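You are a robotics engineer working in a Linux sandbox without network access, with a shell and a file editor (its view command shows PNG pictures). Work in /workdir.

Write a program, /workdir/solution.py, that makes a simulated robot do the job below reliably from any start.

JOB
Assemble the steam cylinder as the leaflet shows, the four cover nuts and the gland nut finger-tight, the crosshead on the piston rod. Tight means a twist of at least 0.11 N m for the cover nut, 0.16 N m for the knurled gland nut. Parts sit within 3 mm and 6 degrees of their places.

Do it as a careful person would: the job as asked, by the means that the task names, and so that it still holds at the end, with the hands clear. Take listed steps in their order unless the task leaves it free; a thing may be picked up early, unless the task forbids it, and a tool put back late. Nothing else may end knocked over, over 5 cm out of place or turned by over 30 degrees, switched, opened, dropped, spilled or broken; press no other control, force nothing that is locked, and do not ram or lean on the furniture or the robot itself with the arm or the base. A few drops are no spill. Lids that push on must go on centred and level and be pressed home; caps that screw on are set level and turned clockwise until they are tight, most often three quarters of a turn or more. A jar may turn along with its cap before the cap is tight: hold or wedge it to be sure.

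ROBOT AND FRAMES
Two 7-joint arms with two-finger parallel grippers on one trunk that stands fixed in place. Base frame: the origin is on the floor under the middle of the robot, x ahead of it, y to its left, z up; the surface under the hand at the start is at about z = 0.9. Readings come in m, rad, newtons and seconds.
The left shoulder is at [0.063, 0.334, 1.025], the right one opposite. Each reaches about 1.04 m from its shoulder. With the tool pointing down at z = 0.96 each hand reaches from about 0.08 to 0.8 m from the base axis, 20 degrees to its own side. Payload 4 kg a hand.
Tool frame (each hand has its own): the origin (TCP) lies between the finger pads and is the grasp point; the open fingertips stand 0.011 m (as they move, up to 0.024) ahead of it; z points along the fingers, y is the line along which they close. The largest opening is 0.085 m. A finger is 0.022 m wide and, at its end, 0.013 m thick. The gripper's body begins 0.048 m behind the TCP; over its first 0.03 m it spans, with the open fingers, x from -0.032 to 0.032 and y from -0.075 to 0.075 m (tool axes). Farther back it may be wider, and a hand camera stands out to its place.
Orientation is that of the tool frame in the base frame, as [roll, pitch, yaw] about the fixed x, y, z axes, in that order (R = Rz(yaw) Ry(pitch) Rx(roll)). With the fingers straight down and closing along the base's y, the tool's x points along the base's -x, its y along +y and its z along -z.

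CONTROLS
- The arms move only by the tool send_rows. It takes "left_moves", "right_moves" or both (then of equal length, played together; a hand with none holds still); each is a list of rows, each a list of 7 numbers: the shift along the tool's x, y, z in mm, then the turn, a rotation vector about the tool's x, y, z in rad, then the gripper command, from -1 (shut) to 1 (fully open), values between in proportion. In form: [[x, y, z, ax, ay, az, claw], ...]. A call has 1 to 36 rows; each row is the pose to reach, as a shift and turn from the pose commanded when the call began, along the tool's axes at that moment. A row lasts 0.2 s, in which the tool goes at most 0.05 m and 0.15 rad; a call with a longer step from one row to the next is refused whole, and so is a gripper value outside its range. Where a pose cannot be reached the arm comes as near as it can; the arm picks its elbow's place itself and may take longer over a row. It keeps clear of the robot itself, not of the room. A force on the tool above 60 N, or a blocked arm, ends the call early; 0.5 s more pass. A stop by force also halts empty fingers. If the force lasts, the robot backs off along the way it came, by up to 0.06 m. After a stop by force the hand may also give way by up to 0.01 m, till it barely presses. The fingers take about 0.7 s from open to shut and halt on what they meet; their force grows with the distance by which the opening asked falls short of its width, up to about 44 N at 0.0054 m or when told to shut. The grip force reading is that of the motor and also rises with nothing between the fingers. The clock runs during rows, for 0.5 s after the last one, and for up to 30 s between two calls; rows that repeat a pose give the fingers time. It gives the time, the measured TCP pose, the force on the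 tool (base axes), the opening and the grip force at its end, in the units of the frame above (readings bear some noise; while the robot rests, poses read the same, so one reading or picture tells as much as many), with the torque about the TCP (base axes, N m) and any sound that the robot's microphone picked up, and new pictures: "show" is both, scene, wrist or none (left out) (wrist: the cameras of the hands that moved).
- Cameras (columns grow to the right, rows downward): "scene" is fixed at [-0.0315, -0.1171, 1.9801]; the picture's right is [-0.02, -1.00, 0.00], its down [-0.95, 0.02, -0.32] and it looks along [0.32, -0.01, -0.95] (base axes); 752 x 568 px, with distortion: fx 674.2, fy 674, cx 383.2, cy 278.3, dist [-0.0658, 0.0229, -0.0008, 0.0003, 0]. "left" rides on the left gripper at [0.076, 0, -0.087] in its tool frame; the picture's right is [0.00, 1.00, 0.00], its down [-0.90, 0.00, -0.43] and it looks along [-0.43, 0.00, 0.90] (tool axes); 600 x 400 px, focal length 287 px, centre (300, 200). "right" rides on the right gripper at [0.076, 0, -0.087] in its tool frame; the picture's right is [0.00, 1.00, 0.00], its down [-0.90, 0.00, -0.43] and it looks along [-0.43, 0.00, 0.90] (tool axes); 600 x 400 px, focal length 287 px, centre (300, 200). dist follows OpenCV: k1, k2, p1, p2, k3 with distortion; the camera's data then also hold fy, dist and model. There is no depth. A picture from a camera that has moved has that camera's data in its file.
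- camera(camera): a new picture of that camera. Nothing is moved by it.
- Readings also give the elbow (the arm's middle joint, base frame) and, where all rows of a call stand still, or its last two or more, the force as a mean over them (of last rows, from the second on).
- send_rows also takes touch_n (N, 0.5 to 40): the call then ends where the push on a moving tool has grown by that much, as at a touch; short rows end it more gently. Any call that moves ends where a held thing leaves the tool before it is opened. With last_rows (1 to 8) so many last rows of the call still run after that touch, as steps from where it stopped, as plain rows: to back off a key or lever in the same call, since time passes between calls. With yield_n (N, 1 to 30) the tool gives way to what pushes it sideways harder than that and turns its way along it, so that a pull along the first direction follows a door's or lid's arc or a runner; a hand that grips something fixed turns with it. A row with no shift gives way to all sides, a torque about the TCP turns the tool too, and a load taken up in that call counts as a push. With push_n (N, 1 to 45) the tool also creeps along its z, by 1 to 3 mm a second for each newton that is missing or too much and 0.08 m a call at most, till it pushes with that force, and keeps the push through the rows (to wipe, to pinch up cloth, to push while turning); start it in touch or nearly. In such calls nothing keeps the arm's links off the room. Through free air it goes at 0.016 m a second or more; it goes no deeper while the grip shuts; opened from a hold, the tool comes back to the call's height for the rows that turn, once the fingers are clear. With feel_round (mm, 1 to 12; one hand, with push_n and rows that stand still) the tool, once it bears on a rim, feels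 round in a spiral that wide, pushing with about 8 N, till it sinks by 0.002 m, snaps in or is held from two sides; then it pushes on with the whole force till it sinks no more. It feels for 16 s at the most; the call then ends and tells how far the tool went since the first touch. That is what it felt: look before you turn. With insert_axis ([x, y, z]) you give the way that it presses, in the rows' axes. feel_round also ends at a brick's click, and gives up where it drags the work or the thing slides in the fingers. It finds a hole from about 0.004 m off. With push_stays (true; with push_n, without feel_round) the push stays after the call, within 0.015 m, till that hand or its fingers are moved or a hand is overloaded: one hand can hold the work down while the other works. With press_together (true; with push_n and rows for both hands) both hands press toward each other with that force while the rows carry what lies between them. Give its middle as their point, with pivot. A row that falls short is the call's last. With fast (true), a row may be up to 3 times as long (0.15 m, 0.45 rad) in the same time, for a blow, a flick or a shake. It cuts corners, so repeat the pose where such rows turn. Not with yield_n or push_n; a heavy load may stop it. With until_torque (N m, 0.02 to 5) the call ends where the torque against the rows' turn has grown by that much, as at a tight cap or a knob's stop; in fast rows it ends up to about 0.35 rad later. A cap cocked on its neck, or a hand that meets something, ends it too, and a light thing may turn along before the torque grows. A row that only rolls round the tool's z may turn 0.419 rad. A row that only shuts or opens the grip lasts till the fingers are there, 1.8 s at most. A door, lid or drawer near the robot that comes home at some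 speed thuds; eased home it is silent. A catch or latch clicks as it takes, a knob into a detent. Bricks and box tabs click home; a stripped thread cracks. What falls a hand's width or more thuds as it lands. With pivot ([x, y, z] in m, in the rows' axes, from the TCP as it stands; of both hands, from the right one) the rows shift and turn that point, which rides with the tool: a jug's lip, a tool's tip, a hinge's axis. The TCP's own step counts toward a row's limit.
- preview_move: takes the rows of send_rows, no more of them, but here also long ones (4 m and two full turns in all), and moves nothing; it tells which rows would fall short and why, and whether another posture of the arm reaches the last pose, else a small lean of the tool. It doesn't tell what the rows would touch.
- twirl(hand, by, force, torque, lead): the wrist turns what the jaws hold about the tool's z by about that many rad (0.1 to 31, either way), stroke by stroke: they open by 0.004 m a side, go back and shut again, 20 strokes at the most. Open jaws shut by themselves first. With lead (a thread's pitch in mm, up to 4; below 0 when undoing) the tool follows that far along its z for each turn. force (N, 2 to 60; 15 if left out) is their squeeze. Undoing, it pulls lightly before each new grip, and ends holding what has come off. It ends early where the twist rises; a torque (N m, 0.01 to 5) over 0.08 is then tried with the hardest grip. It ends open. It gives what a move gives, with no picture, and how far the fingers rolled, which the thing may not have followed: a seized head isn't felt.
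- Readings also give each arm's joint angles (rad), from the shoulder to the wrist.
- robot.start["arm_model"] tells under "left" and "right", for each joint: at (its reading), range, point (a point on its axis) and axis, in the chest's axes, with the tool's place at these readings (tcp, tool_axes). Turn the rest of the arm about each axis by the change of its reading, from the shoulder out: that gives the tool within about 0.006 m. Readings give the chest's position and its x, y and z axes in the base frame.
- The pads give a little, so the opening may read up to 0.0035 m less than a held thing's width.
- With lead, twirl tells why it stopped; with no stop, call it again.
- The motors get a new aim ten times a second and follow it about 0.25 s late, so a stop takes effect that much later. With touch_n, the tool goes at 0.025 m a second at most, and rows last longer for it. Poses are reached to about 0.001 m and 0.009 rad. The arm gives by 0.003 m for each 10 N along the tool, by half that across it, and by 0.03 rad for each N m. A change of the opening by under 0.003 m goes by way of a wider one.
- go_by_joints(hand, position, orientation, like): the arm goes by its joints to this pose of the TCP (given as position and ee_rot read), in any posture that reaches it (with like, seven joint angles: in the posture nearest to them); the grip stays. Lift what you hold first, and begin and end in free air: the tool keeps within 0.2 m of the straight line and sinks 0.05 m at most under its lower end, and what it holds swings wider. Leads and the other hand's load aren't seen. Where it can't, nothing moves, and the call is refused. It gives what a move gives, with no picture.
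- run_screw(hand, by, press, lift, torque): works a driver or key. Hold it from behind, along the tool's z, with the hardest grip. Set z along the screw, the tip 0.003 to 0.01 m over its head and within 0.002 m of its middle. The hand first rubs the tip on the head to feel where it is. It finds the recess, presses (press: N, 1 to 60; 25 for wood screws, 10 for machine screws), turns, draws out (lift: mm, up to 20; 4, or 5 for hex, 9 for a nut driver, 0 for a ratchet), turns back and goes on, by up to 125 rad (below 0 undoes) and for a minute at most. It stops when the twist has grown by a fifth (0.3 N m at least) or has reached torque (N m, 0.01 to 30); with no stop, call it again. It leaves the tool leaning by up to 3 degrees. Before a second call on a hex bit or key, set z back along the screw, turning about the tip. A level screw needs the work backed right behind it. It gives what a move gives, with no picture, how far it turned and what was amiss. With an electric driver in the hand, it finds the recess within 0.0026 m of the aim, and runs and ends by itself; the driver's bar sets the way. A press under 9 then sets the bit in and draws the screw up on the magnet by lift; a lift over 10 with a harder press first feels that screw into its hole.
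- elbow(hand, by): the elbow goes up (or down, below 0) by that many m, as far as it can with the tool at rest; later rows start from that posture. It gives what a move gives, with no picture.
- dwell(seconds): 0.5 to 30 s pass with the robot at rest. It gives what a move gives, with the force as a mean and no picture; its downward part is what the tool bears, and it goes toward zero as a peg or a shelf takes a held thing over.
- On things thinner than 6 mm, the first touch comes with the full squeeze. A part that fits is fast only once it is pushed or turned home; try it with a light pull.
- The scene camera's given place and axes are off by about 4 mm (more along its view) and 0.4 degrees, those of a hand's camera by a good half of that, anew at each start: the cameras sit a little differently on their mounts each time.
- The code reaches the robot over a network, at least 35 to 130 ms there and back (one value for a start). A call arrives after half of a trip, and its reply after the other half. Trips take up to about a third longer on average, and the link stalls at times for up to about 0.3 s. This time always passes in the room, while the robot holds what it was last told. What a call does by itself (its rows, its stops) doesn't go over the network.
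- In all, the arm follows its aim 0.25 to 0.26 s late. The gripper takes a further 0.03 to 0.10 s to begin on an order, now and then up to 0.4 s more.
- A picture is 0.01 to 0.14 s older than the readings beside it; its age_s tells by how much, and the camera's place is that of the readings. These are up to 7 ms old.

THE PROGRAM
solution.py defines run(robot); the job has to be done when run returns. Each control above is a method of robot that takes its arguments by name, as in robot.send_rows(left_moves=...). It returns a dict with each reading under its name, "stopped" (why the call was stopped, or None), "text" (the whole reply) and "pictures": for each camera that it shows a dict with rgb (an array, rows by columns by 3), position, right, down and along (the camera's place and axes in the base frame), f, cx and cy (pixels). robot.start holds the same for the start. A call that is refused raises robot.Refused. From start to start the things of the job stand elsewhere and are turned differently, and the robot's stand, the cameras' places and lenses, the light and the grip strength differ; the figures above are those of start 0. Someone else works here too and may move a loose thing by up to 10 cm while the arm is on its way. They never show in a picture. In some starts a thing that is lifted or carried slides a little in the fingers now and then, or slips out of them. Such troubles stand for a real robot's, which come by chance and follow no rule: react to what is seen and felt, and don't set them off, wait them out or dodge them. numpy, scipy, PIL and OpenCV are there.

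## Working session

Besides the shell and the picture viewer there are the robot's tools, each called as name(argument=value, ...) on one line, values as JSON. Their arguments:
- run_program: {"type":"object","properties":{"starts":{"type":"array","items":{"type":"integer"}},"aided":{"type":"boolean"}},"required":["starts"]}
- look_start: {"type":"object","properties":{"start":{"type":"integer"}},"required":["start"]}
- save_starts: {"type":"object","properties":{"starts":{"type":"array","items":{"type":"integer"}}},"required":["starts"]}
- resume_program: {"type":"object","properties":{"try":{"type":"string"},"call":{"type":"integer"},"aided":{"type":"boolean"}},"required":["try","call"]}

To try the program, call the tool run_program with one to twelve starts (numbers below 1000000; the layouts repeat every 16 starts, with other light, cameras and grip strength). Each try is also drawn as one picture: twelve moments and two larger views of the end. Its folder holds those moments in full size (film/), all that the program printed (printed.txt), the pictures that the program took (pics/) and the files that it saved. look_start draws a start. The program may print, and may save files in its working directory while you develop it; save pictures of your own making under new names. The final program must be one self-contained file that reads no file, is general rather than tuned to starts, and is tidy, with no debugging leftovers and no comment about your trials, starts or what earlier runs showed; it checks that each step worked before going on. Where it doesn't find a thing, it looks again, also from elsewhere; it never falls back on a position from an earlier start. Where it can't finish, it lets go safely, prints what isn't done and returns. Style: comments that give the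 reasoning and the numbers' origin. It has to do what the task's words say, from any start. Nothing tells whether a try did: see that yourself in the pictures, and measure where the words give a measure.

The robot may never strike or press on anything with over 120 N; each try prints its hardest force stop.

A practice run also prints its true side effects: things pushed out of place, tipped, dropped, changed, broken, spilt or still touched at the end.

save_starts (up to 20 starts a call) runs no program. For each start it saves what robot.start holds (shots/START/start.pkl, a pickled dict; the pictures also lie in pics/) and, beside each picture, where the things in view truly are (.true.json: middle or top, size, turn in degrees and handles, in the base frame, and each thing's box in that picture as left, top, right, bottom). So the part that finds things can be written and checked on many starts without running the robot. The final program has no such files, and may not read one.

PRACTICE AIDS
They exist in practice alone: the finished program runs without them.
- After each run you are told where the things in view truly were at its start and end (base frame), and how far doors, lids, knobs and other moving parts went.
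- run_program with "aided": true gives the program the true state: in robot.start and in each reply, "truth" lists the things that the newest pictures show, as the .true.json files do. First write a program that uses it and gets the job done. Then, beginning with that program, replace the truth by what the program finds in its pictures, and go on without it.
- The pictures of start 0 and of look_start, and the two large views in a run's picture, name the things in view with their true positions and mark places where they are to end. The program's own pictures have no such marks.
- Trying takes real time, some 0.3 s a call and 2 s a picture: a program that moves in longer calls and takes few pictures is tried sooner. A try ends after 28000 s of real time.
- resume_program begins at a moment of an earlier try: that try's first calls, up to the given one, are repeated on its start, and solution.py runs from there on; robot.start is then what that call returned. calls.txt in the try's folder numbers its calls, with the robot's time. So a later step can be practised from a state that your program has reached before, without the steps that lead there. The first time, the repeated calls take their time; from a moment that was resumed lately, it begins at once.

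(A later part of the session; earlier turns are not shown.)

```bash
cd /workdir; cat src/b_shapes.py
```

```text
# ------------------------------------------------------------------------------------ models

class Piece:
    """A box, a round bar or a hexagon bar along its own z. Sizes are given in mm."""

    def __init__(self, kind, half, centre, rotation=np.eye(3), seen=True):
        self.kind, self.seen = kind, seen   # unseen: an obstacle, but its edges are not fitted
        self.half = np.array(half) * MM
        self.frame = pose(np.array(centre) * MM, rotation)
        self.edges = [self._placed(*edge) for edge in self._edges()] if seen else []

    def distance(self, points):
        """Distance to the surface, below zero inside; off a corner it is a little too short."""
        points = np.abs(within(self.frame, points))
        x, y, z = points[..., 0], points[..., 1], points[..., 2]
        if self.kind == "box":
            across = np.maximum(x - self.half[0], y - self.half[1])
        elif self.kind == "round":
            across = np.sqrt(x * x + y * y) - self.half[0]
        else:
            across = np.maximum(x, 0.5 * x + 0.866 * y) - self.half[0]
        return np.maximum(across, z - self.half[2])

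    def _placed(self, points, tangents):
        return carried(self.frame, points), tangents @ self.frame[:3, :3].T

    @staticmethod
    def _line(a, b):
        count = int(np.clip(length(b - a) / (3 * MM), 1, 24))
        along = (np.arange(count)[:, None] + 0.5) / count
        return a + (b - a) * along, np.tile(unit(b - a), (count, 1))

    def _edges(self):
        hx, hy, hz = self.half
        if self.kind == "round":
            count = int(np.clip(hx / MM * 2.5, 16, 56))
            angles = np.arange(count) * 2 * np.pi / count
            return [(hx * heading(angles) + z * Z, heading(angles + np.pi / 2)) for z in (-hz, hz)]
        if self.kind == "box":
            corners = np.array([[hx, hy, 0], [-hx, hy, 0], [-hx, -hy, 0], [hx, -hy, 0]])
        else:
            corners = hx / 0.866 * heading(np.arange(30, 390, 60) * DEG)
        rims = [self._line(a + z * Z, b + z * Z)
                for a, b in zip(corners, np.roll(corners, 1, 0)) for z in (-hz, hz)]
        return rims + [self._line(a - hz * Z, a + hz * Z) for a in corners]

    def flanks(self, eye):
        """The two lines along a round bar at which it ends, seen from `eye`."""
        eye = within(self.frame, eye)
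        radius, _, hz = self.half
        if self.kind != "round" or not self.seen or hz < 2 * MM or length(eye[:2]) <= radius:
            return []
        angles = np.arctan2(eye[1], eye[0]) + np.array([-1, 1]) * np.arccos(radius / length(eye[:2]))
        return [self._placed(*self._line(a - hz * Z, a + hz * Z)) for a in radius * heading(angles)]


def bar(radius, bottom, top, at=(0, 0), kind="round", seen=True):
    return Piece(kind, (radius, radius, (top - bottom) / 2), (*at[:2], (top + bottom) / 2), seen=seen)


def block(xs, ys, zs, seen=True):
    spans = np.array([xs, ys, zs], float)
    return Piece("box", np.abs(spans[:, 1] - spans[:, 0]) / 2, spans.mean(1), seen=seen)


def skin(piece, step):
    """Points spread over the surface of a piece."""
    points = lattice(*[spread(h, step) for h in piece.half])
    points = points[(np.abs(points) > piece.half - 1e-9).any(1)]
    if piece.kind != "box":
        points[:, :2] *= (piece.half[0] / np.maximum(length(points[:, :2]), piece.half[0]))[:, None]
    return carried(piece.frame, points)


class Shape:
    """Solid pieces less holes. The origin is the middle of the underside, z is up."""

    # Steps along a line of sight, close at first so as not to skip the 2 mm gasket.
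    SIGHT = np.r_[0.8, 1.6, 3, 5, 7.5, 10, 14, 19, 25, 32, 40:150:10] * MM

    def __init__(self, name, solids, holes=(), decks=0, period=0, tilts=(), flips=False):
        self.name, self.solids, self.holes = name, solids, holes
        self.flips = flips                  # it can stand on its head, and then looks different
        self.period = period * DEG          # the turn after which it looks the same; 0 if round
        self.tilts = np.array(tilts) * DEG  # how it may lean on an edge or lie on its side
        self.decks = solids[:decks]         # the first so many pieces are flat enough to lie on
        self.skin = np.vstack([skin(piece, max(4 * MM, piece.half.max() / 5)) for piece in solids])
        corners = np.vstack([carried(piece.frame, lattice(*[(-h, h) for h in piece.half]))
                             for piece in solids])
        self.height = corners[:, 2].max()
        self.middle = (corners.min(0) + corners.max(0)) / 2
        self.half = corners.max(0) - self.middle
        self.reach = length(corners - self.middle).max()
        self._outlines = {}

    def distance(self, points):
        """Distance to the solid pieces, as if they had no holes."""
        return np.min([piece.distance(points) for piece in self.solids], 0)

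    def outline(self, eye):
        """Points on the edges that can be seen from `eye`, and the edges' directions there."""
        edges = [edge for piece in self.solids for edge in piece.edges + piece.flanks(eye)]
        edges += [edge for hole in self.holes for edge in hole.edges]
        points, tangents = (np.vstack(column) for column in zip(*edges))
        sight = points + unit(eye - points) * self.SIGHT[self.SIGHT < 2 * self.reach, None, None]
        # A hole is made 0.5 mm wider, so that it leaves no skin where it ends flush with a face.
        gaps = np.max([self.distance(sight)] + [0.5 * MM - hole.distance(sight) for hole in self.holes], 0)
        clear = gaps.min(0) > -0.25 * MM
        return points[clear], tangents[clear]

    def rough_outline(self, direction):
        """Forty points of the outline from about that direction, remembered, for searching."""
        key = tuple(np.round(direction * 5).astype(int))
        if key not in self._outlines:
            points, tangents = self.outline(self.middle + 0.3 * unit(np.array(key, float)))
            keep = np.linspace(0, len(points) - 1, 40).astype(int)
            self._outlines[key] = np.stack([points[keep] - self.middle, tangents[keep]])
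        return self._outlines[key]

    def depth(self, rotations):
        """How far the middle is above the lowest point, for each way of being turned."""
        return -((self.skin - self.middle) @ np.asarray(rotations)[..., 2, :].T).min(0)


# All sizes were measured on the things themselves, in calibrated pictures and with the fingers.
STUDS = 50 * heading(np.array([45, 135, 225, 315]) * DEG)      # mm from the cylinder's axis
SHEET_SLOPE = 62 * DEG
CYLINDER = Shape(
    "cylinder",
    [bar(62, 88, 100), block((-75, 75), (-75, 75), (0, 10)), block((-74, -68), (-35, 35), (22, 85)),
     bar(43, 10, 88, seen=False), bar(62, 10, 22, seen=False),
     block((-68, -30), (-30, 30), (26, 81), seen=False)]
    + [bar(4.6, 100, 127, stud) for stud in STUDS]
    + [Piece("box", (24, 9, 9), (*corner * 78, 19), turn(45 * DEG * Z), seen=False)    # two clamps
       for corner in heading(np.array([45, 225]) * DEG)[:, :2]]
    + [bar(9, 10, 37, corner * 73, seen=False) for corner in heading(np.array([45, 225]) * DEG)],
    [bar(30.2, 22, 98), bar(32.2, 98, 100)], decks=2)
LEAFLET = Shape(
    "leaflet",
    [Piece("box", (148.5, 210, 1), (71, 0, 133), turn(-SHEET_SLOPE * Y)), block((2, 192), (-210, 210), (0, 2)),
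     Piece("box", (125, 205, 18), (97, 0, 135), turn(-SHEET_SLOPE * Y), seen=False),
     block((12, 190), (-205, 205), (0, 18), seen=False),
     block((40, 190), (-205, 205), (0, 60), seen=False), block((135, 190), (-105, 105), (0, 250), seen=False)])
BOARD = Shape("peg board", [block((-55, 55), (-115, 115), (0, 8))]
              + [bar(4.2, 8, 12, peg) for peg in lattice((-27, 27), (-78, -26, 26, 78), 0)], decks=1)
VICE = Shape("vice", [block((-205, -73), (355, 530), (0, 25)), block((-280, -50), (390, 490), (0, 135))])
# The gasket lies on two rails, 68 mm long, and may be up to 14 mm off their middle.
STAND = Shape("gasket stand", [block((-48, 48), (-56, 56), (0, 4))]
              + [block((-48, 48), (side * 44, side * 56), (0, 14)) for side in (-1, 1)], decks=1)
GASKET = Shape("gasket", [bar(62, 0, 2)], [bar(31.3, 0, 2)] + [bar(5.8, 0, 2, stud) for stud in STUDS],
               period=90, tilts=(8,))
PISTON = Shape("piston", [bar(30, 0, 23.3), bar(7, 23.3, 141), bar(5, 141, 145, seen=False)],
               tilts=(10, 100))
COVER = Shape("back cover", [bar(61.8, 3, 15), bar(17, 15, 44.2), bar(29, 0, 3, seen=False)],
              [bar(12.2, 19, 44.2)] + [bar(5.8, 3, 15, stud) for stud in STUDS],
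              decks=1, period=90, tilts=(7,))
LEANS = (20, 35, 50, 65, 90)
NUT = Shape("cover nut", [bar(8.3, 0, 7.5, kind="hexagon")], [bar(5.2, 0, 7.5)], period=60, tilts=LEANS)
BUSH = Shape("neck bush", [bar(11.8, 0, 8.3)], [bar(7.8, 0, 8.3)], tilts=LEANS)
RING = Shape("packing ring", [bar(11.8, 0, 7.3)], [bar(7.6, 0, 7.3)], tilts=LEANS)
GLAND = Shape("gland nut", [bar(22.3, 0, 14.6)], [bar(7.6, 10, 14.6), bar(17.2, 0, 10)],
              tilts=(15, 30, 90, 150, 165), flips=True)
CROSSHEAD = Shape(
    "crosshead",
    [bar(12.8, 0, 17), block((-17.3, 17.3), (-11, 11), (17, 50))]
    + [block((side * 17.3, side * 21.8), (-12.6, 12.6), (14.5, 53.7)) for side in (-1, 1)],
    [bar(7.2, 0, 16), Piece("round", (4, 4, 11), (0, 0, 35), turn(90 * DEG * X))],
    period=180, tilts=(45, 60, 75, 90), flips=True)


def fingertip(opening):
    """How far the fingertips stand ahead of the TCP: they swing on links 57 mm long, from 24.4 mm
    at an opening of 11 mm back to 11 mm when open (measured by touching the bench)."""
    return (24.4 - 57.15 + np.sqrt(57.15 ** 2 - (opening / MM / 2 - 5.5) ** 2)) * MM


def finger_pieces(opening):
    """The fingers with their knuckles and links, in the tool frame."""
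    half, tip, pieces = opening / MM / 2, fingertip(opening) / MM, []
    for side in (-1, 1):
        link = np.array([0, side * (half + 8), tip - 45]), np.array([0, side * 13, -77])
        slant = pointed(pose(), unit(link[0] - link[1]))[:3, :3]
        pieces += [block((-11, 11), (side * half, side * (half + 13)), (tip - 40, tip)),
                   block((-14, 14), (side * (half + 2), side * (half + 32)), (tip - 58, tip - 41)),
                   Piece("box", (20, 6, 34), np.mean(link, 0), slant),
                   block((-14, 14), (side * 56, side * 76), (-92, -33))]
    return pieces


# The gripper's body widens toward the wrist; then come a box on its back and the two cameras.
HAND = [block((-25, 25), (-25, 25), (-62, -48)), block((-32, 32), (-38, 38), (-78, -62)), bar(38, -250, -78),
        bar(46, -350, -250), block((-52, -28), (-20, 20), (-118, -83)),
        block((61, 96), (-16, 16), (-110, -84)), block((30, 72), (-46, 46), (-163, -136))]


@functools.lru_cache(16)
def hand_points(opening, shut=None):
    """Points on the hand, and on its fingers when `shut`, as rows of x, y, z and the room to leave.
    That grows from nothing at the tips, which must come close, by 2 mm for each 100 mm behind them."""
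    fingers = finger_pieces(opening) + (finger_pieces(shut)[::4] if shut is not None else [])
    points = np.vstack([skin(piece, 12 * MM if number % 4 else 6.5 * MM) for number, piece in enumerate(fingers[:8])]
                       + [skin(piece, 6.5 * MM) for piece in fingers[8:]]
                       + [skin(piece, max(12 * MM, piece.half.max() / 4)) for piece in HAND])
    return np.c_[points, 0.02 * (fingertip(opening) - points[:, 2])]


class Thing:
    """Something on the bench, and where it was last seen."""

    def __init__(self, shape, frame, score=1.0):
        self.shape, self.frame, self.score = shape, frame, score

    @property
    def middle(self):
        return carried(self.frame, self.shape.middle)

    def distance(self, points):
        return self.shape.distance(within(self.frame, points))


class Bench:
    """The bench top and the things known to stand on it."""

    def __init__(self):
        self.height = BENCH_HEIGHT
        self.things = []

    def distance(self, points, but=(), near=0.02):
        """Distance from each point to the nearest thing; exact up to `near`."""
        gaps = points[..., 2] - self.height
        rows = np.ascontiguousarray(points.reshape(-1, 3).T)
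        low, high = rows.min(1, initial=np.inf), rows.max(1, initial=-np.inf)
        for thing in self.things:
            middle, half = thing.middle, np.abs(thing.frame[:3, :3]) @ thing.shape.half + near
            if thing not in but and (low < middle + half).all() and (high > middle - half).all():
                close = (np.abs(rows - middle[:, None]) < half[:, None]).all(0).reshape(gaps.shape)
                gaps[close] = np.minimum(gaps[close], thing.distance(points[close]))
        return gaps

    def ground(self, places, but=()):
        """The places, each put on the bench or on the highest flat face above it."""
        places = places * (1, 1, 0) + self.height * Z
        for thing in self.things:
            for deck in thing.shape.decks if thing not in but else ():
                middle = carried(thing.frame, deck.frame[:3, 3])
                over = deck.distance(within(thing.frame, places * (1, 1, 0) + middle * Z)) < 0
                places[over, 2] = np.maximum(places[over, 2], middle[2] + deck.half[2])
        return places

    def vacant(self, middle, half, step):
        """Places `step` apart, within `half` (x, y) of the middle, on which something could lie."""
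        places = self.ground(middle + lattice(spread(half[0], step), spread(half[1], step), 0))
        return places[self.distance(places + 5 * MM * Z, near=4 * MM) > 3.5 * MM]

    def clearance(self, frames, cloud, but=()):
        """For each pose of the tool, the least room round a cloud of points that rides with it."""
        frames = np.asarray(frames)
        points = cloud[:, :3] @ frames[:, :3, :3].transpose(0, 2, 1) + frames[:, None, :3, 3]
        return (self.distance(points, but) - cloud[:, 3]).min(1)

    def hides(self, points, eye, but=()):
        """Whether something stands between each point and the eye."""
        ways, hidden = unit(eye - points), np.zeros(len(points), bool)
        for thing in self.things:
            if thing not in but and thing.shape.height > 0.011:
                nearest = np.maximum(((thing.middle - points) * ways).sum(1), 0)[:, None]
                close = ~hidden & (length(points + ways * nearest - thing.middle) < thing.shape.reach)
                if close.any():
                    steps = nearest[close] + spread(thing.shape.reach, thing.shape.reach / 9)
                    sight = points[close, None] + ways[close, None] * np.maximum(steps, 0.012)[..., None]
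                    hidden[close] = thing.distance(sight).min(1) < 0
        return hidden
```

```bash
cd /workdir; cat src/c_view.py src/c_wfit.py
```

```text
# ---------------------------------------------------------------------------------- pictures

EDGE_BINS = 8       # directions into which edges are sorted


def given_pose(picture):
    axes = np.stack([picture["right"], picture["down"], picture["along"]], 1)
    return pose(picture["position"], Rotation.from_matrix(axes).as_matrix())


class Lens:
    """How a camera is said to sit on its hand, and by how much that is wrong."""

    def __init__(self, picture, tool):
        self.mount = np.linalg.inv(tool) @ given_pose(picture)
        self.error = np.eye(4)


class View:
    """A picture from a hand camera, with the places and directions of its edges."""

    def __init__(self, picture, lens, opening):
        self.lens, self.opening = lens, opening
        self.given = given_pose(picture)
        self.tool = self.given @ np.linalg.inv(lens.mount)
        self.focal = picture["f"]
        self.centre = np.array([picture["cx"], picture["cy"]]) - 0.5    # pixel 0 spans 0 to 1
        self.free = np.ones(picture["rgb"].shape[:2], np.uint8)         # not behind the fingers
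        for piece in finger_pieces(opening):
            corners = carried(self.tool @ piece.frame, lattice(*[(-h, h) for h in piece.half]))
            cv2.fillConvexPoly(self.free, cv2.convexHull(self.project(corners).astype(np.int32)), 0)
        self.free = cv2.erode(self.free, np.ones((7, 7)), borderValue=0)
        # Logarithms make a contrast the same in light and shade. The two colour differences
        # count double: grey steel on pale wood differs in little else.
        red, green, blue = np.log(picture["rgb"].astype(np.float32) + 8).transpose(2, 0, 1)
        tones = [(red + green + blue) / 3, 2 * (red - blue), 2 * green - red - blue]
        self._tones = np.dstack([cv2.GaussianBlur(tone, (0, 0), blur) * 4000     # as small integers
                                 for tone, blur in zip(tones, (0.6, 1.1, 1.1))]).astype(np.int16)
        self._evidence = {}

    @property
    def camera(self):
        return self.given @ self.lens.error

    @property
    def eye(self):
        return self.camera[:3, 3]

    def project(self, points):
        points = within(self.camera, points)
        return points[..., :2] / np.maximum(points[..., 2:], 0.01) * self.focal + self.centre

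    def on_plane(self, pixels, height):
        camera = self.camera
        rays = np.c_[(pixels - self.centre) / self.focal, np.ones(len(pixels))] @ camera[:3, :3].T
        return camera[:3, 3] + rays * (height - camera[2, 3]) / rays[:, 2:]

    def shows(self, points):
        """Whether points are in the picture and not behind a finger. The camera lies in the plane
        midway between the fingers, so they cannot hide what is between them."""
        pixels = self.project(points)
        inside = (np.abs(pixels - self.centre) < self.centre - 3).all(-1)
        pixels = (pixels * inside[..., None]).round().astype(int)
        between = np.abs(within(self.tool, points)[..., 1]) < self.opening / 2 - MM
        return inside & ((self.free[pixels[..., 1], pixels[..., 0]] > 0) | between)

    def sharpness(self, point):
        """Pixels to the square mm: the weight of this view against others."""
        return np.float32(self.focal * MM / length(point - self.eye)) ** 2

    def sample(self, pixels):
        """The three tones at these pixels."""
        return cv2.remap(self._tones, pixels.astype(np.float32), None, cv2.INTER_CUBIC,
                         borderMode=cv2.BORDER_REPLICATE) / np.float32(4000)

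    def evidence(self, slack):
        """For each direction and pixel, from 0 to 255: is there such an edge within `slack` px?"""
        if slack not in self._evidence:
            tones = self._tones / np.float32(4000)
            dx, dy = (cv2.Sobel(tones, -1, *order, scale=1 / 8) for order in ((1, 0), (0, 1)))
            double = ((dx + 1j * dy) ** 2).sum(-1)      # twice the angle, so that signs drop out
            size, angle = np.sqrt(np.abs(double)), np.angle(double) / 2
            grid = np.mgrid[:size.shape[0], :size.shape[1]][::-1].astype(np.float32)
            step = np.stack([np.cos(angle), np.sin(angle)])
            crest = np.all([size >= cv2.remap(size, *(grid + way * step), cv2.INTER_LINEAR)
                            for way in (-1, 1)], 0)
            strength = edge_strength(size) * crest * self.free * np.float32(255)
            sides = np.cos(2 * angle), np.sin(2 * angle)
            maps = []
            for double in np.arange(EDGE_BINS, dtype=np.float32) * np.float32(2 * np.pi / EDGE_BINS):
                near = strength * np.maximum(sides[0] * np.cos(double) + sides[1] * np.sin(double), 0) ** 2
                for _ in range(slack):
                    near = np.maximum(near, cv2.dilate(near, np.ones((3, 3))) * 0.6 ** (1 / slack))
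                maps.append(near)
            # In clutter, such as print, there are edges of all directions: they prove little.
            self._evidence[slack] = np.maximum(maps - 0.6 * np.mean(maps, 0), 0).astype(np.uint8)
        return self._evidence[slack]

    def edge_normals(self, points, tangents):
        pixels = self.project(points)
        along = unit(self.project(points + MM * tangents) - pixels)
        return pixels, along[..., ::-1] * (1, -1)

    def nearest_edges(self, pixels, normals, slack):
        """How far along its normal each pixel is from a like edge, and how sure that edge is."""
        steps = np.arange(-2 * slack - 1, 2 * slack + 1.1, 0.5)
        lines = pixels[:, None] + normals[:, None] * steps[:, None]
        sideways = normals[:, None, ::-1] * (0.75, -0.75)
        left, right = np.split(self.sample(np.vstack([lines + sideways, lines - sideways])), 2)
        across = length((left + right)[:, 2:] - (left + right)[:, :-2]) / 2
        along = length(left - right)[:, 1:-1] / 1.5
        before, size, after = across[:, :-2], across[:, 1:-1], across[:, 2:]
        crest = (size >= before) & (size > after)
        offsets = steps[2:-2] + 0.25 * crest * (after - before) / (2 * size - before - after + 1e-9)
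        sure = (crest * edge_strength(np.maximum(size - along[:, 1:-1], 0))
                * np.exp(-0.5 * (offsets / slack) ** 2))
        best = np.arange(len(pixels)), sure.argmax(1)
        return offsets[best], sure[best]

    def plan(self, grid):
        """The grain of the bench at the points of a grid, and where the picture shows it."""
        pixels = self.project(grid).astype(np.float32)
        grey = self.sample(pixels)[..., 0]
        shown = cv2.remap(self.free, pixels, None, cv2.INTER_NEAREST)
        return cv2.GaussianBlur(grey, (0, 0), 0.8) - cv2.GaussianBlur(grey, (0, 0), 4), shown


def edge_strength(step):
    """From 0 to 1. Wood grain changes a tone by up to 0.02 a pixel, a part's edge by 0.05 or more."""
    return step ** 2 / (step ** 2 + np.float32(0.04) ** 2)


def grain_matches(views, bench, slack):
    """Spots of the bench's grain seen in two views: rows of the views' numbers and the pixels."""
    middle = np.mean([view.on_plane(view.centre[None], bench.height)[0] for view in views], 0)
    grid = (middle + lattice(spread(0.3, MM), spread(0.36, MM), 0)).reshape(601, 721, 3)
    half, rim = 14, 14 + slack
    plans = [view.plan(grid) for view in views]
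    shown = [cv2.erode(plan[1], np.ones((2 * rim + 1,) * 2), borderValue=0) for plan in plans]
    matches = []
    for first, (grain, _) in enumerate(plans):
        corners = cv2.goodFeaturesToTrack(np.clip(grain, -0.06, 0.06), 120, 0.02, half,
                                          mask=shown[first], blockSize=15)
        if corners is None:
            continue
        columns, rows = corners[:, 0].astype(int).T
        bare = bench.distance(grid[rows, columns] + 0.02 * Z) > 0.019
        for row, column, second in ((*spot, second) for spot in zip(rows[bare], columns[bare])
                                    for second in range(len(views)) if second != first):
            if not shown[second][row, column]:
                continue
            likeness = cv2.matchTemplate(
                plans[second][0][row - rim:row + rim + 1, column - rim:column + rim + 1],
                grain[row - half:row + half + 1, column - half:column + half + 1], cv2.TM_CCOEFF_NORMED)
            peak = np.array(np.unravel_index(likeness.argmax(), likeness.shape))
            if likeness.max() < 0.8 or peak.min() == 0 or peak.max() == 2 * slack:
                continue
            top = likeness[peak[0] - 1:peak[0] + 2, peak[1] - 1:peak[1] + 2]
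            slope = np.array([top[2, 1] - top[0, 1], top[1, 2] - top[1, 0]]) / 2
            skew = (top[2, 2] + top[0, 0] - top[0, 2] - top[2, 0]) / 4
            bend = np.array([[np.diff(top[:, 1], 2)[0], skew], [skew, np.diff(top[1], 2)[0]]])
            if np.linalg.eigvalsh(bend).max() < -0.02:      # a peak, not a ridge along the grain
                shift = np.r_[peak - slack - np.linalg.solve(bend, slope), 0] * MM
                matches.append([first, second, *views[first].project(grid[row, column]),
                                *views[second].project(grid[row, column] + shift)])
    return np.array(matches).reshape(-1, 6)


def calibrate(views, bench):
    """Find the error of a camera's mount: the one with which all its views agree on the bench.
    Tells whether they then agree to 0.5 mm."""
    lens, error = views[0].lens, np.zeros(6)
    for slack in (9, 3):
        matches = grain_matches(views, bench, slack)

        def misfits(error):
            lens.error = pose(error[:3] * MM, turn(error[3:] * MM))
            spots = np.zeros((2, len(matches), 3))
            for end, (number, view) in itertools.product((0, 1), enumerate(views)):
                own = matches[:, end] == number
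                spots[end, own] = view.on_plane(matches[own, 2 + 2 * end:4 + 2 * end], bench.height)
            # The brief gives the error's size, about 2 mm and 4 mrad; that steadies a poor fit.
            return np.r_[(spots[0] - spots[1])[:, :2].ravel() / MM, error * 0.03]

        result = least_squares(misfits, error, loss="cauchy", f_scale=0.3)
        error = result.x
        misfits(error)
    return len(matches) > 40 and np.median(np.abs(result.fun)) < 0.5


# ----------------------------------------------------------------------- fitting to pictures

# How far a thing may be from where it is expected: x, y, z (m) and the turns about them (rad).
RESTING = np.array([5 * MM, 5 * MM, 0.1 * MM, 0.001, 0.001, 0.3])
LEANING = np.array([5 * MM, 5 * MM, 2 * MM, 0.3, 0.3, 0.3])
# A score is the share of a model's edges that the pictures bear out. The thing itself scores 0.55
# to 0.9; knots, pegs and print stay under 0.5. A faint fit will do just where the thing is expected.
FAINT, LIKELY, CERTAIN = 0.38, 0.5, 0.62


def upright(shape, step):
    """The ways in which a shape may stand, about `step` (rad) apart."""
    return np.array([turn(yaw * Z) @ turn(flip * np.pi * X) for flip in range(1 + shape.flips)
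                     for yaw in np.arange(0, max(shape.period, step) - 1e-6, step)])


def leaning(shape, bearings):
    """The ways in which it may lean or lie: toward so many sides, on a face or on a corner."""
    yaws = np.linspace(0, shape.period, 2 if shape.reach < 0.05 else 8, endpoint=False)
    return np.array([turn(heading(bearing) * tilt) @ turn((bearing + yaw) * Z)
                     for tilt in shape.tilts for yaw in np.unique(yaws)
                     for bearing in np.arange(bearings) * 2 * np.pi / bearings])


def rough_scores(shape, rotations, places, views, bench, slack):
    """How well the shape, resting on each place in each attitude, fits the edges in the views.
    The places lie close together, so that one outline serves for them all."""
    lift = shape.depth(rotations)[:, None] * Z
    total, weight = np.zeros((2, len(rotations), len(places)), np.float32)
    for view in views:
        shown = np.arange(len(places))
        if shape.reach < 0.1:               # a large thing may show in part though its middle does not
            tops = places + lift.mean(0) + shape.height / 4 * Z
            shown = np.flatnonzero(view.shows(tops))
            if len(shown):
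                _, cells, cell = np.unique(np.round(tops[shown] / 0.012) @ (1, 1e3, 1e6), True, True)
                shown = shown[~bench.hides(tops[shown[cells]], view.eye)[cell]]
        if not len(shown):
            continue
        middle, camera = places[shown].mean(0) + lift, view.camera
        sights = np.einsum("ai,aij->aj", unit(view.eye - middle), rotations)
        outlines = np.array([shape.rough_outline(sight) for sight in sights])
        points, tangents = np.einsum("aij,akmj->kami", rotations, outlines)
        normals = view.edge_normals(points + middle[:, None], tangents)[1]
        bins = np.round(np.arctan2(normals[..., 1], normals[..., 0]) / np.pi * EDGE_BINS) % EDGE_BINS
        offsets = ((points + lift[:, None]) @ camera[:3, :3]).astype(np.float32)[:, None]
        anchors = within(camera, places[shown]).astype(np.float32)[:, None]
        x, y, z = (offsets[..., axis] + anchors[..., axis] for axis in range(3))
        scale = np.float32(view.focal) / np.maximum(z, 0.05)
        (rows, columns), sharpness = view.free.shape, view.sharpness(middle[0])
        pixels = (np.clip(y * scale + np.float32(rows / 2), 0, rows - 1).astype(np.int32) * columns
                  + np.clip(x * scale + np.float32(columns / 2), 0, columns - 1).astype(np.int32))
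        evidence = view.evidence(2 ** np.searchsorted([1.5, 3], slack * np.sqrt(sharpness) / MM))
        total[:, shown] += sharpness / 255 * evidence.take(
            pixels + bins.astype(np.int32)[:, None] * rows * columns).mean(-1, np.float32)
        weight[:, shown] += sharpness * view.free.take(pixels).mean(-1, np.float32)
    return total / (weight + 0.15)          # what is hardly seen at all scores low


def peaks(shape, rotations, places, views, bench, step):
    """Of places that lie `step` apart, those where the shape fits best, in that order."""
    scores = np.zeros(len(places))
    tiles = np.floor(places / 0.11) @ (1, 1e3, 0)
    for tile in np.unique(tiles):
        scores[tiles == tile] = rough_scores(shape, rotations, places[tiles == tile], views, bench,
                                             0.6 * step).max(0)
    while scores.max(initial=0) > 0.1:
        place = places[scores.argmax()]
        scores[length(places - place) < min(shape.reach, 0.03)] = 0
        yield place


def refine(thing, views, bench, leeway, slack=2 * MM, axes=np.eye(3)):
    """The thing, moved until its edges lie on those in the views, with its score.
    `leeway` counts along and about `axes`; edges are looked for up to about `slack` away."""
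    body = carried(thing.frame, thing.shape.skin[::7])
    shares = {view: view.shows(body).mean() for view in views}
    sights = []
    for view in sorted(views, key=lambda view: -view.sharpness(thing.middle) * shares[view])[:6]:
        if shares[view] > 0:
            points, tangents = thing.shape.outline(within(thing.frame, view.eye))
            shown = view.shows(carried(thing.frame, points))
            shown[shown] = ~bench.hides(carried(thing.frame, points[shown]), view.eye, but=[thing])
            if shown.mean() > 0.15:
                sights.append((view, points[shown], tangents[shown],
                               view.sharpness(thing.middle) * shown.mean()))
    thing, moved = Thing(thing.shape, thing.frame), np.zeros(6)
    for reach in (slack, slack, (slack + MM) / 3, 0.0, 0.0):
        normal, right, total = np.diag(leeway ** -2.0), -moved / leeway ** 2, 0.0
        for view, points, tangents, worth in sights:
            points = carried(thing.frame, points)
            pixels, normals = view.edge_normals(points, tangents @ thing.frame[:3, :3].T)
            scale = view.focal / within(view.camera, points)[:, 2].mean()
            offsets, sure = view.nearest_edges(pixels, normals, max(1, int(np.ceil(reach * scale))))
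            pull = ((view.project(points + MM * axes.T[:, None]) - pixels) * normals).sum(-1).T / MM
            slopes = np.c_[pull, np.cross((points - thing.middle) @ axes, pull)]
            normal += slopes.T * sure @ slopes
            right += slopes.T * sure @ offsets
            total += worth * sure.mean()
        change = np.linalg.solve(normal, right)
        moved += change
        rotation = turn(axes @ change[3:]) @ thing.frame[:3, :3]
        thing.frame = pose(thing.middle + axes @ change[:3] - rotation @ thing.shape.middle, rotation)
    thing.score = total / (sum(sight[3] for sight in sights) + 0.15)
    return thing


def fit(shape, rotations, places, views, bench, leeway):
    """The shape on the best of these close places, in the best of these attitudes, refined."""
    scores = rough_scores(shape, rotations, places, views, bench, 1.2 * MM)
    attitude, place = np.unravel_index(scores.argmax(), scores.shape)
    rotation = rotations[attitude]
    frame = pose(places[place] + shape.depth(rotation) * Z - rotation @ shape.middle, rotation)
    return refine(Thing(shape, frame), views, bench, leeway)


def fit_near(shape, place, half, views, bench):
    """The best fit within `half` of a place: standing, or else leaning if that is clearly better."""
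    places = place + lattice(spread(half, max(MM, half / 8)), spread(half, max(MM, half / 8)), 0)
    thing = fit(shape, upright(shape, min(10 * DEG, 6 * MM / shape.reach)), places, views, bench, RESTING)
    if thing.score > CERTAIN or not len(shape.tilts):
        return thing
    half = max(half, min(shape.reach / 2, 0.02))
    lowest = bench.ground(place + lattice(*[spread(shape.reach, shape.reach)] * 2, 0))[:, 2].min()
    places = place * (1, 1, 0) + lattice(spread(half, half / 5), spread(half, half / 5), lowest)
    tipped = fit(shape, leaning(shape, 12), places, views, bench, LEANING)
    return tipped if tipped.score > thing.score + 0.05 else thing


def is_reddish(part, views, bench):
    """Whether a flat ring's face is of bronze or copper, on which red is over twice blue. On black
    packing, shaped like the bush, and on the steel flange, shaped like the gasket, they are equal."""
    radius = (part.shape.solids[0].half[0] + part.shape.holes[0].half[0]) / 2
    face = carried(part.frame, radius * heading(np.arange(12) * 30 * DEG) + part.shape.height * Z)
    tones = np.concatenate([view.sample(view.project(face)[None])[
        0, view.shows(face) & ~bench.hides(face, view.eye, [part]), 1] for view in views])
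    return len(tones) > 0 and np.median(tones) > 2 * np.log(1.5)


def find(shape, count, middle, half, views, bench, least=LIKELY):
    """Look for up to `count` things of a shape within `half` (x, y) of a place; add them to the bench.
    A search for packing rings also turns up the neck bush."""
    step, found = np.clip(shape.reach / 6, 2 * MM, 6 * MM), []
    for rotations, step in ((upright(shape, 30 * DEG), step), (leaning(shape, 6), 1.7 * step)):
        places, options = bench.vacant(middle, half, step), []
        if len(found) == count or not len(rotations):
            break
        if shape is GASKET:                 # it may lie on the rails of its stand, which it hides
            places = np.vstack([places, places + STAND.height * Z])
        for place in itertools.islice(peaks(shape, rotations, places, views, bench, step), 4 + 3 * count):
            thing = fit_near(shape, place, step, views, bench)
            if shape is not GASKET or is_reddish(thing, views, bench):
                options.append(thing)
            if sum(thing.score > CERTAIN for thing in options) == count - len(found):
                break
        for thing in sorted(options, key=lambda thing: -thing.score):
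            if thing.score > least and len(found) < count and all(
                    other.distance(thing.middle) > 0 for other in found):
                if shape is RING and is_reddish(thing, views, bench):
                    thing = refine(Thing(BUSH, thing.frame), views, bench, RESTING)
                found.append(thing)
                bench.things.append(thing)
    return found
```

```bash
cd /workdir; cat src/e_grasp.py; ls dev data shots | head -150
```

```text
# ------------------------------------------------------------------------------------- grasps

HOVER = 0.07            # the hand looks at a part from this far back before it takes it
STEEPEST = 52 * DEG     # the most that the fingers are leaned
CROSSING = 0.25         # how far a hand goes past the robot's middle, well short of the parked arm


class Pinch:
    """Two faces `width` apart by which a part can be held. Their middle is `height` above its
    underside and `radius` off its axis, toward one of the `bearings` along which the fingers close.
    The fingertips reach `bite` past it. Given in mm and degrees."""

    def __init__(self, height, width, bite, bearings, radius=0, steady=True):
        self.height, self.width, self.bite, self.radius = np.array([height, width, bite, radius]) * MM
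        self.bearings = np.array(bearings) * DEG
        self.steady = steady                    # good enough to fit the part with
        self.opening = self.width + 9 * MM      # on the way in


AROUND = range(0, 180, 15)
PINCHES = {
    # The gasket is wider than the hand opens: it is taken across its band, between two holes.
    GASKET: [Pinch(1, 32.7, 6, [quarter + off for quarter in range(0, 360, 90) for off in (0, -15, 15)], 45.65)],
    PISTON: [Pinch(112, 14, 18, AROUND)],       # by the rod
    COVER: [Pinch(32, 34, 9, AROUND)],          # by the stuffing box
    NUT: [Pinch(4, 17, 2.7, (0, 60, 120)), Pinch(4, 19.6, 2.7, AROUND, steady=False)],
    BUSH: [Pinch(4, 24, 2.7, AROUND)],
    RING: [Pinch(4, 24, 2.7, AROUND)],
    GLAND: [Pinch(7.5, 45, 3, AROUND)],
    CROSSHEAD: [Pinch(38, 22, 10, [90]), Pinch(38, 44, 10, [0])],
}


class Grasp:
    """A tool pose at which an arm takes a part. A `square` one leaves the part level and well
    inside the left hand, ready to be fitted; any other only serves to move it somewhere better."""

    def __init__(self, arm, pinch, tool, square, cost):
        self.arm, self.pinch, self.tool, self.square, self.cost = arm, pinch, tool, square, cost


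def is_upright(part):
    return lean_of(part.frame) < 3 * DEG


def landed(part, height):
    """How a part comes to rest on level ground: it falls flat unless it is nearly on its side."""
    frame = pointed(part.frame, Z) if lean_of(part.frame) < 45 * DEG else part.frame
    middle = part.middle * (1, 1, 0) + (height + part.shape.depth(frame[:3, :3])) * Z
    return Thing(part.shape, pose(middle - frame[:3, :3] @ part.shape.middle, frame[:3, :3]))


def workable(arm, tools):
    """Whether the arm can be at each pose and also hover behind it."""
    tools = np.asarray(tools)
    return (arm.reaches(tools) & arm.reaches(backed(tools, HOVER))
            & (arm.sign * tools[..., 1, 3] > -CROSSING) & (tools[..., 2, 2] < -np.cos(STEEPEST)))


def attitudes(arm, part):
    """The plain grasp along each bearing, and the same with the hand pitched about that line."""
    pitches = [0] if part.shape in (GASKET, COVER) else np.arange(-135, 136, 7.5) * DEG
    for pinch in PINCHES[part.shape]:
        for bearing, flip, pitch in itertools.product(pinch.bearings, (-1, 1), pitches):
            contact = part.frame @ pose(
                pinch.radius * heading(bearing) + pinch.height * Z,
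                turn((bearing + flip * np.pi / 2) * Z) @ FINGERS_DOWN @ turn(pitch * Y))
            tool, steep = backed(contact, fingertip(pinch.width) - pinch.bite), np.pi - lean_of(contact)
            if steep < STEEPEST and workable(arm, tool):
                square = arm.side == "left" and is_upright(part) and abs(pitch) < DEG and pinch.steady
                swing = abs(arm.roll_of(tool) - arm.roll_of(arm.aim))
                yield Grasp(arm, pinch, tool, square,
                            (abs(pitch) + steep / 2) / (15 * DEG) + 0.15 * swing + 2 * (not pinch.steady))


def variants(plain):
    """The grasp with the part off the middle of the pads, or less deep between them."""
    least_bite = 0.5 * MM if plain.pinch.radius else plain.pinch.bite - 4 * MM     # the gasket is thin
    for slide, shallow in itertools.product(np.array([0, -3, 3, -6, 6]) * MM,
                                            np.linspace(0, plain.pinch.bite - least_bite, 4)):
        square = plain.square and abs(slide) < 5 * MM and (shallow < 2 * MM or plain.pinch.radius > 0)
        yield Grasp(plain.arm, plain.pinch, plain.tool @ pose((slide, 0, -shallow)), square,
                    plain.cost + (abs(slide) / 3 + shallow) / MM + 6 * (not square))


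def side_room(tool, cloud, bench, but):
    """How far, 4, 2 or 1 mm, the hand may be off sideways on its way in to a pose; else 0."""
    for room in (4 * MM, 2 * MM, MM):
        if all(bench.clearance([shifted(backed(tool, back), room * side) for side in (X, -X, Y, -Y)],
                               cloud, but).min() > 0.3 * MM for back in (0, 0.008, 0.02, 0.04, HOVER)):
            return room
    return 0


def best_grasp(arms, part, bench, only_square=False):
    """The cheapest grasp with room for the hand, open and shut, and with the part in view; or None.
    A unit of cost is 15 degrees of pitch, 3 mm off the pads' middle or 1 mm less depth."""
    best = None
    for plain in sorted((plain for arm in arms for plain in attitudes(arm, part)
                         if plain.square or not only_square), key=lambda plain: plain.cost):
        cloud = hand_points(plain.pinch.opening, plain.pinch.width)
        options = [grasp for grasp in variants(plain) if (grasp.square or not only_square)
                   and (best is None or grasp.cost < best.cost)]
        if not options or bench.clearance([backed(plain.tool, 4 * MM)], cloud, [part])[0] < -6 * MM:
            continue
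        eye = carried(backed(plain.tool, HOVER), CAMERA_PLACE)
        hidden = bench.hides(carried(part.frame, part.shape.skin[::11]), eye, [part]).mean()
        for grasp in sorted(options, key=lambda grasp: grasp.cost):
            grasp.cost += 8 * hidden
            if (best is None or grasp.cost < best.cost) and workable(grasp.arm, grasp.tool) and bench.clearance(
                    [grasp.tool], cloud, [part])[0] > 0.7 * MM:
                room = side_room(grasp.tool, cloud, bench, [part])
                grasp.cost += 8 * MM / room - 2 if room else np.inf
                if grasp.cost < (best.cost if best else np.inf):
                    best = grasp
    return best


def room_on_way_in(tools, cloud, bench, but, backs=(0, 0.02, 0.045, HOVER)):
    """For each pose, the least room that the hand has while it comes in along its fingers."""
    room = np.full(len(tools), np.inf)
    for back, first in itertools.product(backs, range(0, len(tools), 50)):
        open_ = first + np.flatnonzero(room[first:first + 50] > 0)
        if len(open_):
            room[open_] = np.minimum(room[open_], bench.clearance(backed(tools[open_], back), cloud, but))
    return room


def best_drag(arms, part, bench):
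    """For a part that the fingers cannot get round: an arm, a pose with a corner of its shut
    fingertips in the part's hole, and the 30 mm shift that draws the part most into the open."""
    top, cloud = carried(part.frame, part.shape.height * Z), hand_points(0.0)
    corners, angles = lattice((-11 * MM, 11 * MM), (-13 * MM, 13 * MM), fingertip(0.0)), np.arange(18) * 20 * DEG
    rotations = [turn(heading(side) * lean) @ turn((yaw + 10 * DEG) * Z) @ FINGERS_DOWN
                 for lean in np.array([20, 32, 44]) * DEG for side in angles for yaw in angles]
    tools = np.array([pose(top - rotation @ corners[(corners @ rotation[2]).argmin()], rotation)
                      for rotation in rotations])
    tools = tools[np.any([workable(arm, tools) for arm in arms], 0)]
    rooms = room_on_way_in(tools, cloud, bench, [part])
    tools, rooms = tools[rooms > MM], rooms[rooms > MM]
    body = carried(part.frame, part.shape.skin) + 3 * MM * Z
    around = lattice(spread(0.04, 0.01), spread(0.04, 0.01), bench.height + np.array([0.004, 0.1]))
    plans = []
    for way in 0.03 * heading(angles) if len(tools) else ():
        if min(bench.distance(body + way * share, [part]).min() for share in (0.2, 0.6, 1)) > MM:
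            ends = tools.copy()
            ends[:, :3, 3] = (tools[:, :3, 3] - top * Z + way + part.shape.height * Z
                              + bench.ground((top + way)[None], [part]) * Z)
            room = np.min([rooms, room_on_way_in((tools + ends) / 2, cloud, bench, [part], [3 * MM]),
                           room_on_way_in(ends, cloud, bench, [part])], 0)
            crowded = np.mean(bench.distance(around + (top + way) * (1, 1, 0), [part]) < 0)
            # Room counts up to 4 mm, and each mm of it as much as 3 % of the ground round the goal.
            plans += [(30 * min(room[number], 4 * MM) + room[number] - crowded, arm, tools[number], way)
                      for arm in arms
                      for number in np.flatnonzero((room > MM) & workable(arm, tools) & workable(arm, ends))]
    return max(plans, key=lambda plan: plan[0])[1:] if plans else None

data:
0
1
10
11
12
13
14
15
2
3
4
5
6
7
8
9

dev:
build.sh
cal.py
collect.py
crops.py
dbg.py
e1.py
e2.py
e3.py
e4.py
e5.py
e6.py
e7.py
e8.py
fake.py
last.sh
ld.py
lib0.py
lib1.py
lib2.py
meas.py
mont.py
par.sh
t_all.py
t_big.py
t_cal.py
t_cal2.py
t_crop.py
t_dim.py
t_drag.py
t_grasp.py
t_grasp2.py
t_hand.py
t_inhand.py
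t_list.py
t_or.py
t_pics.py
t_roll.py
t_small.py
t_why.py

shots:
0
1
10
11
12
13
14
15
16
17
18
2
3
35
4
5
6
7
8
9
```

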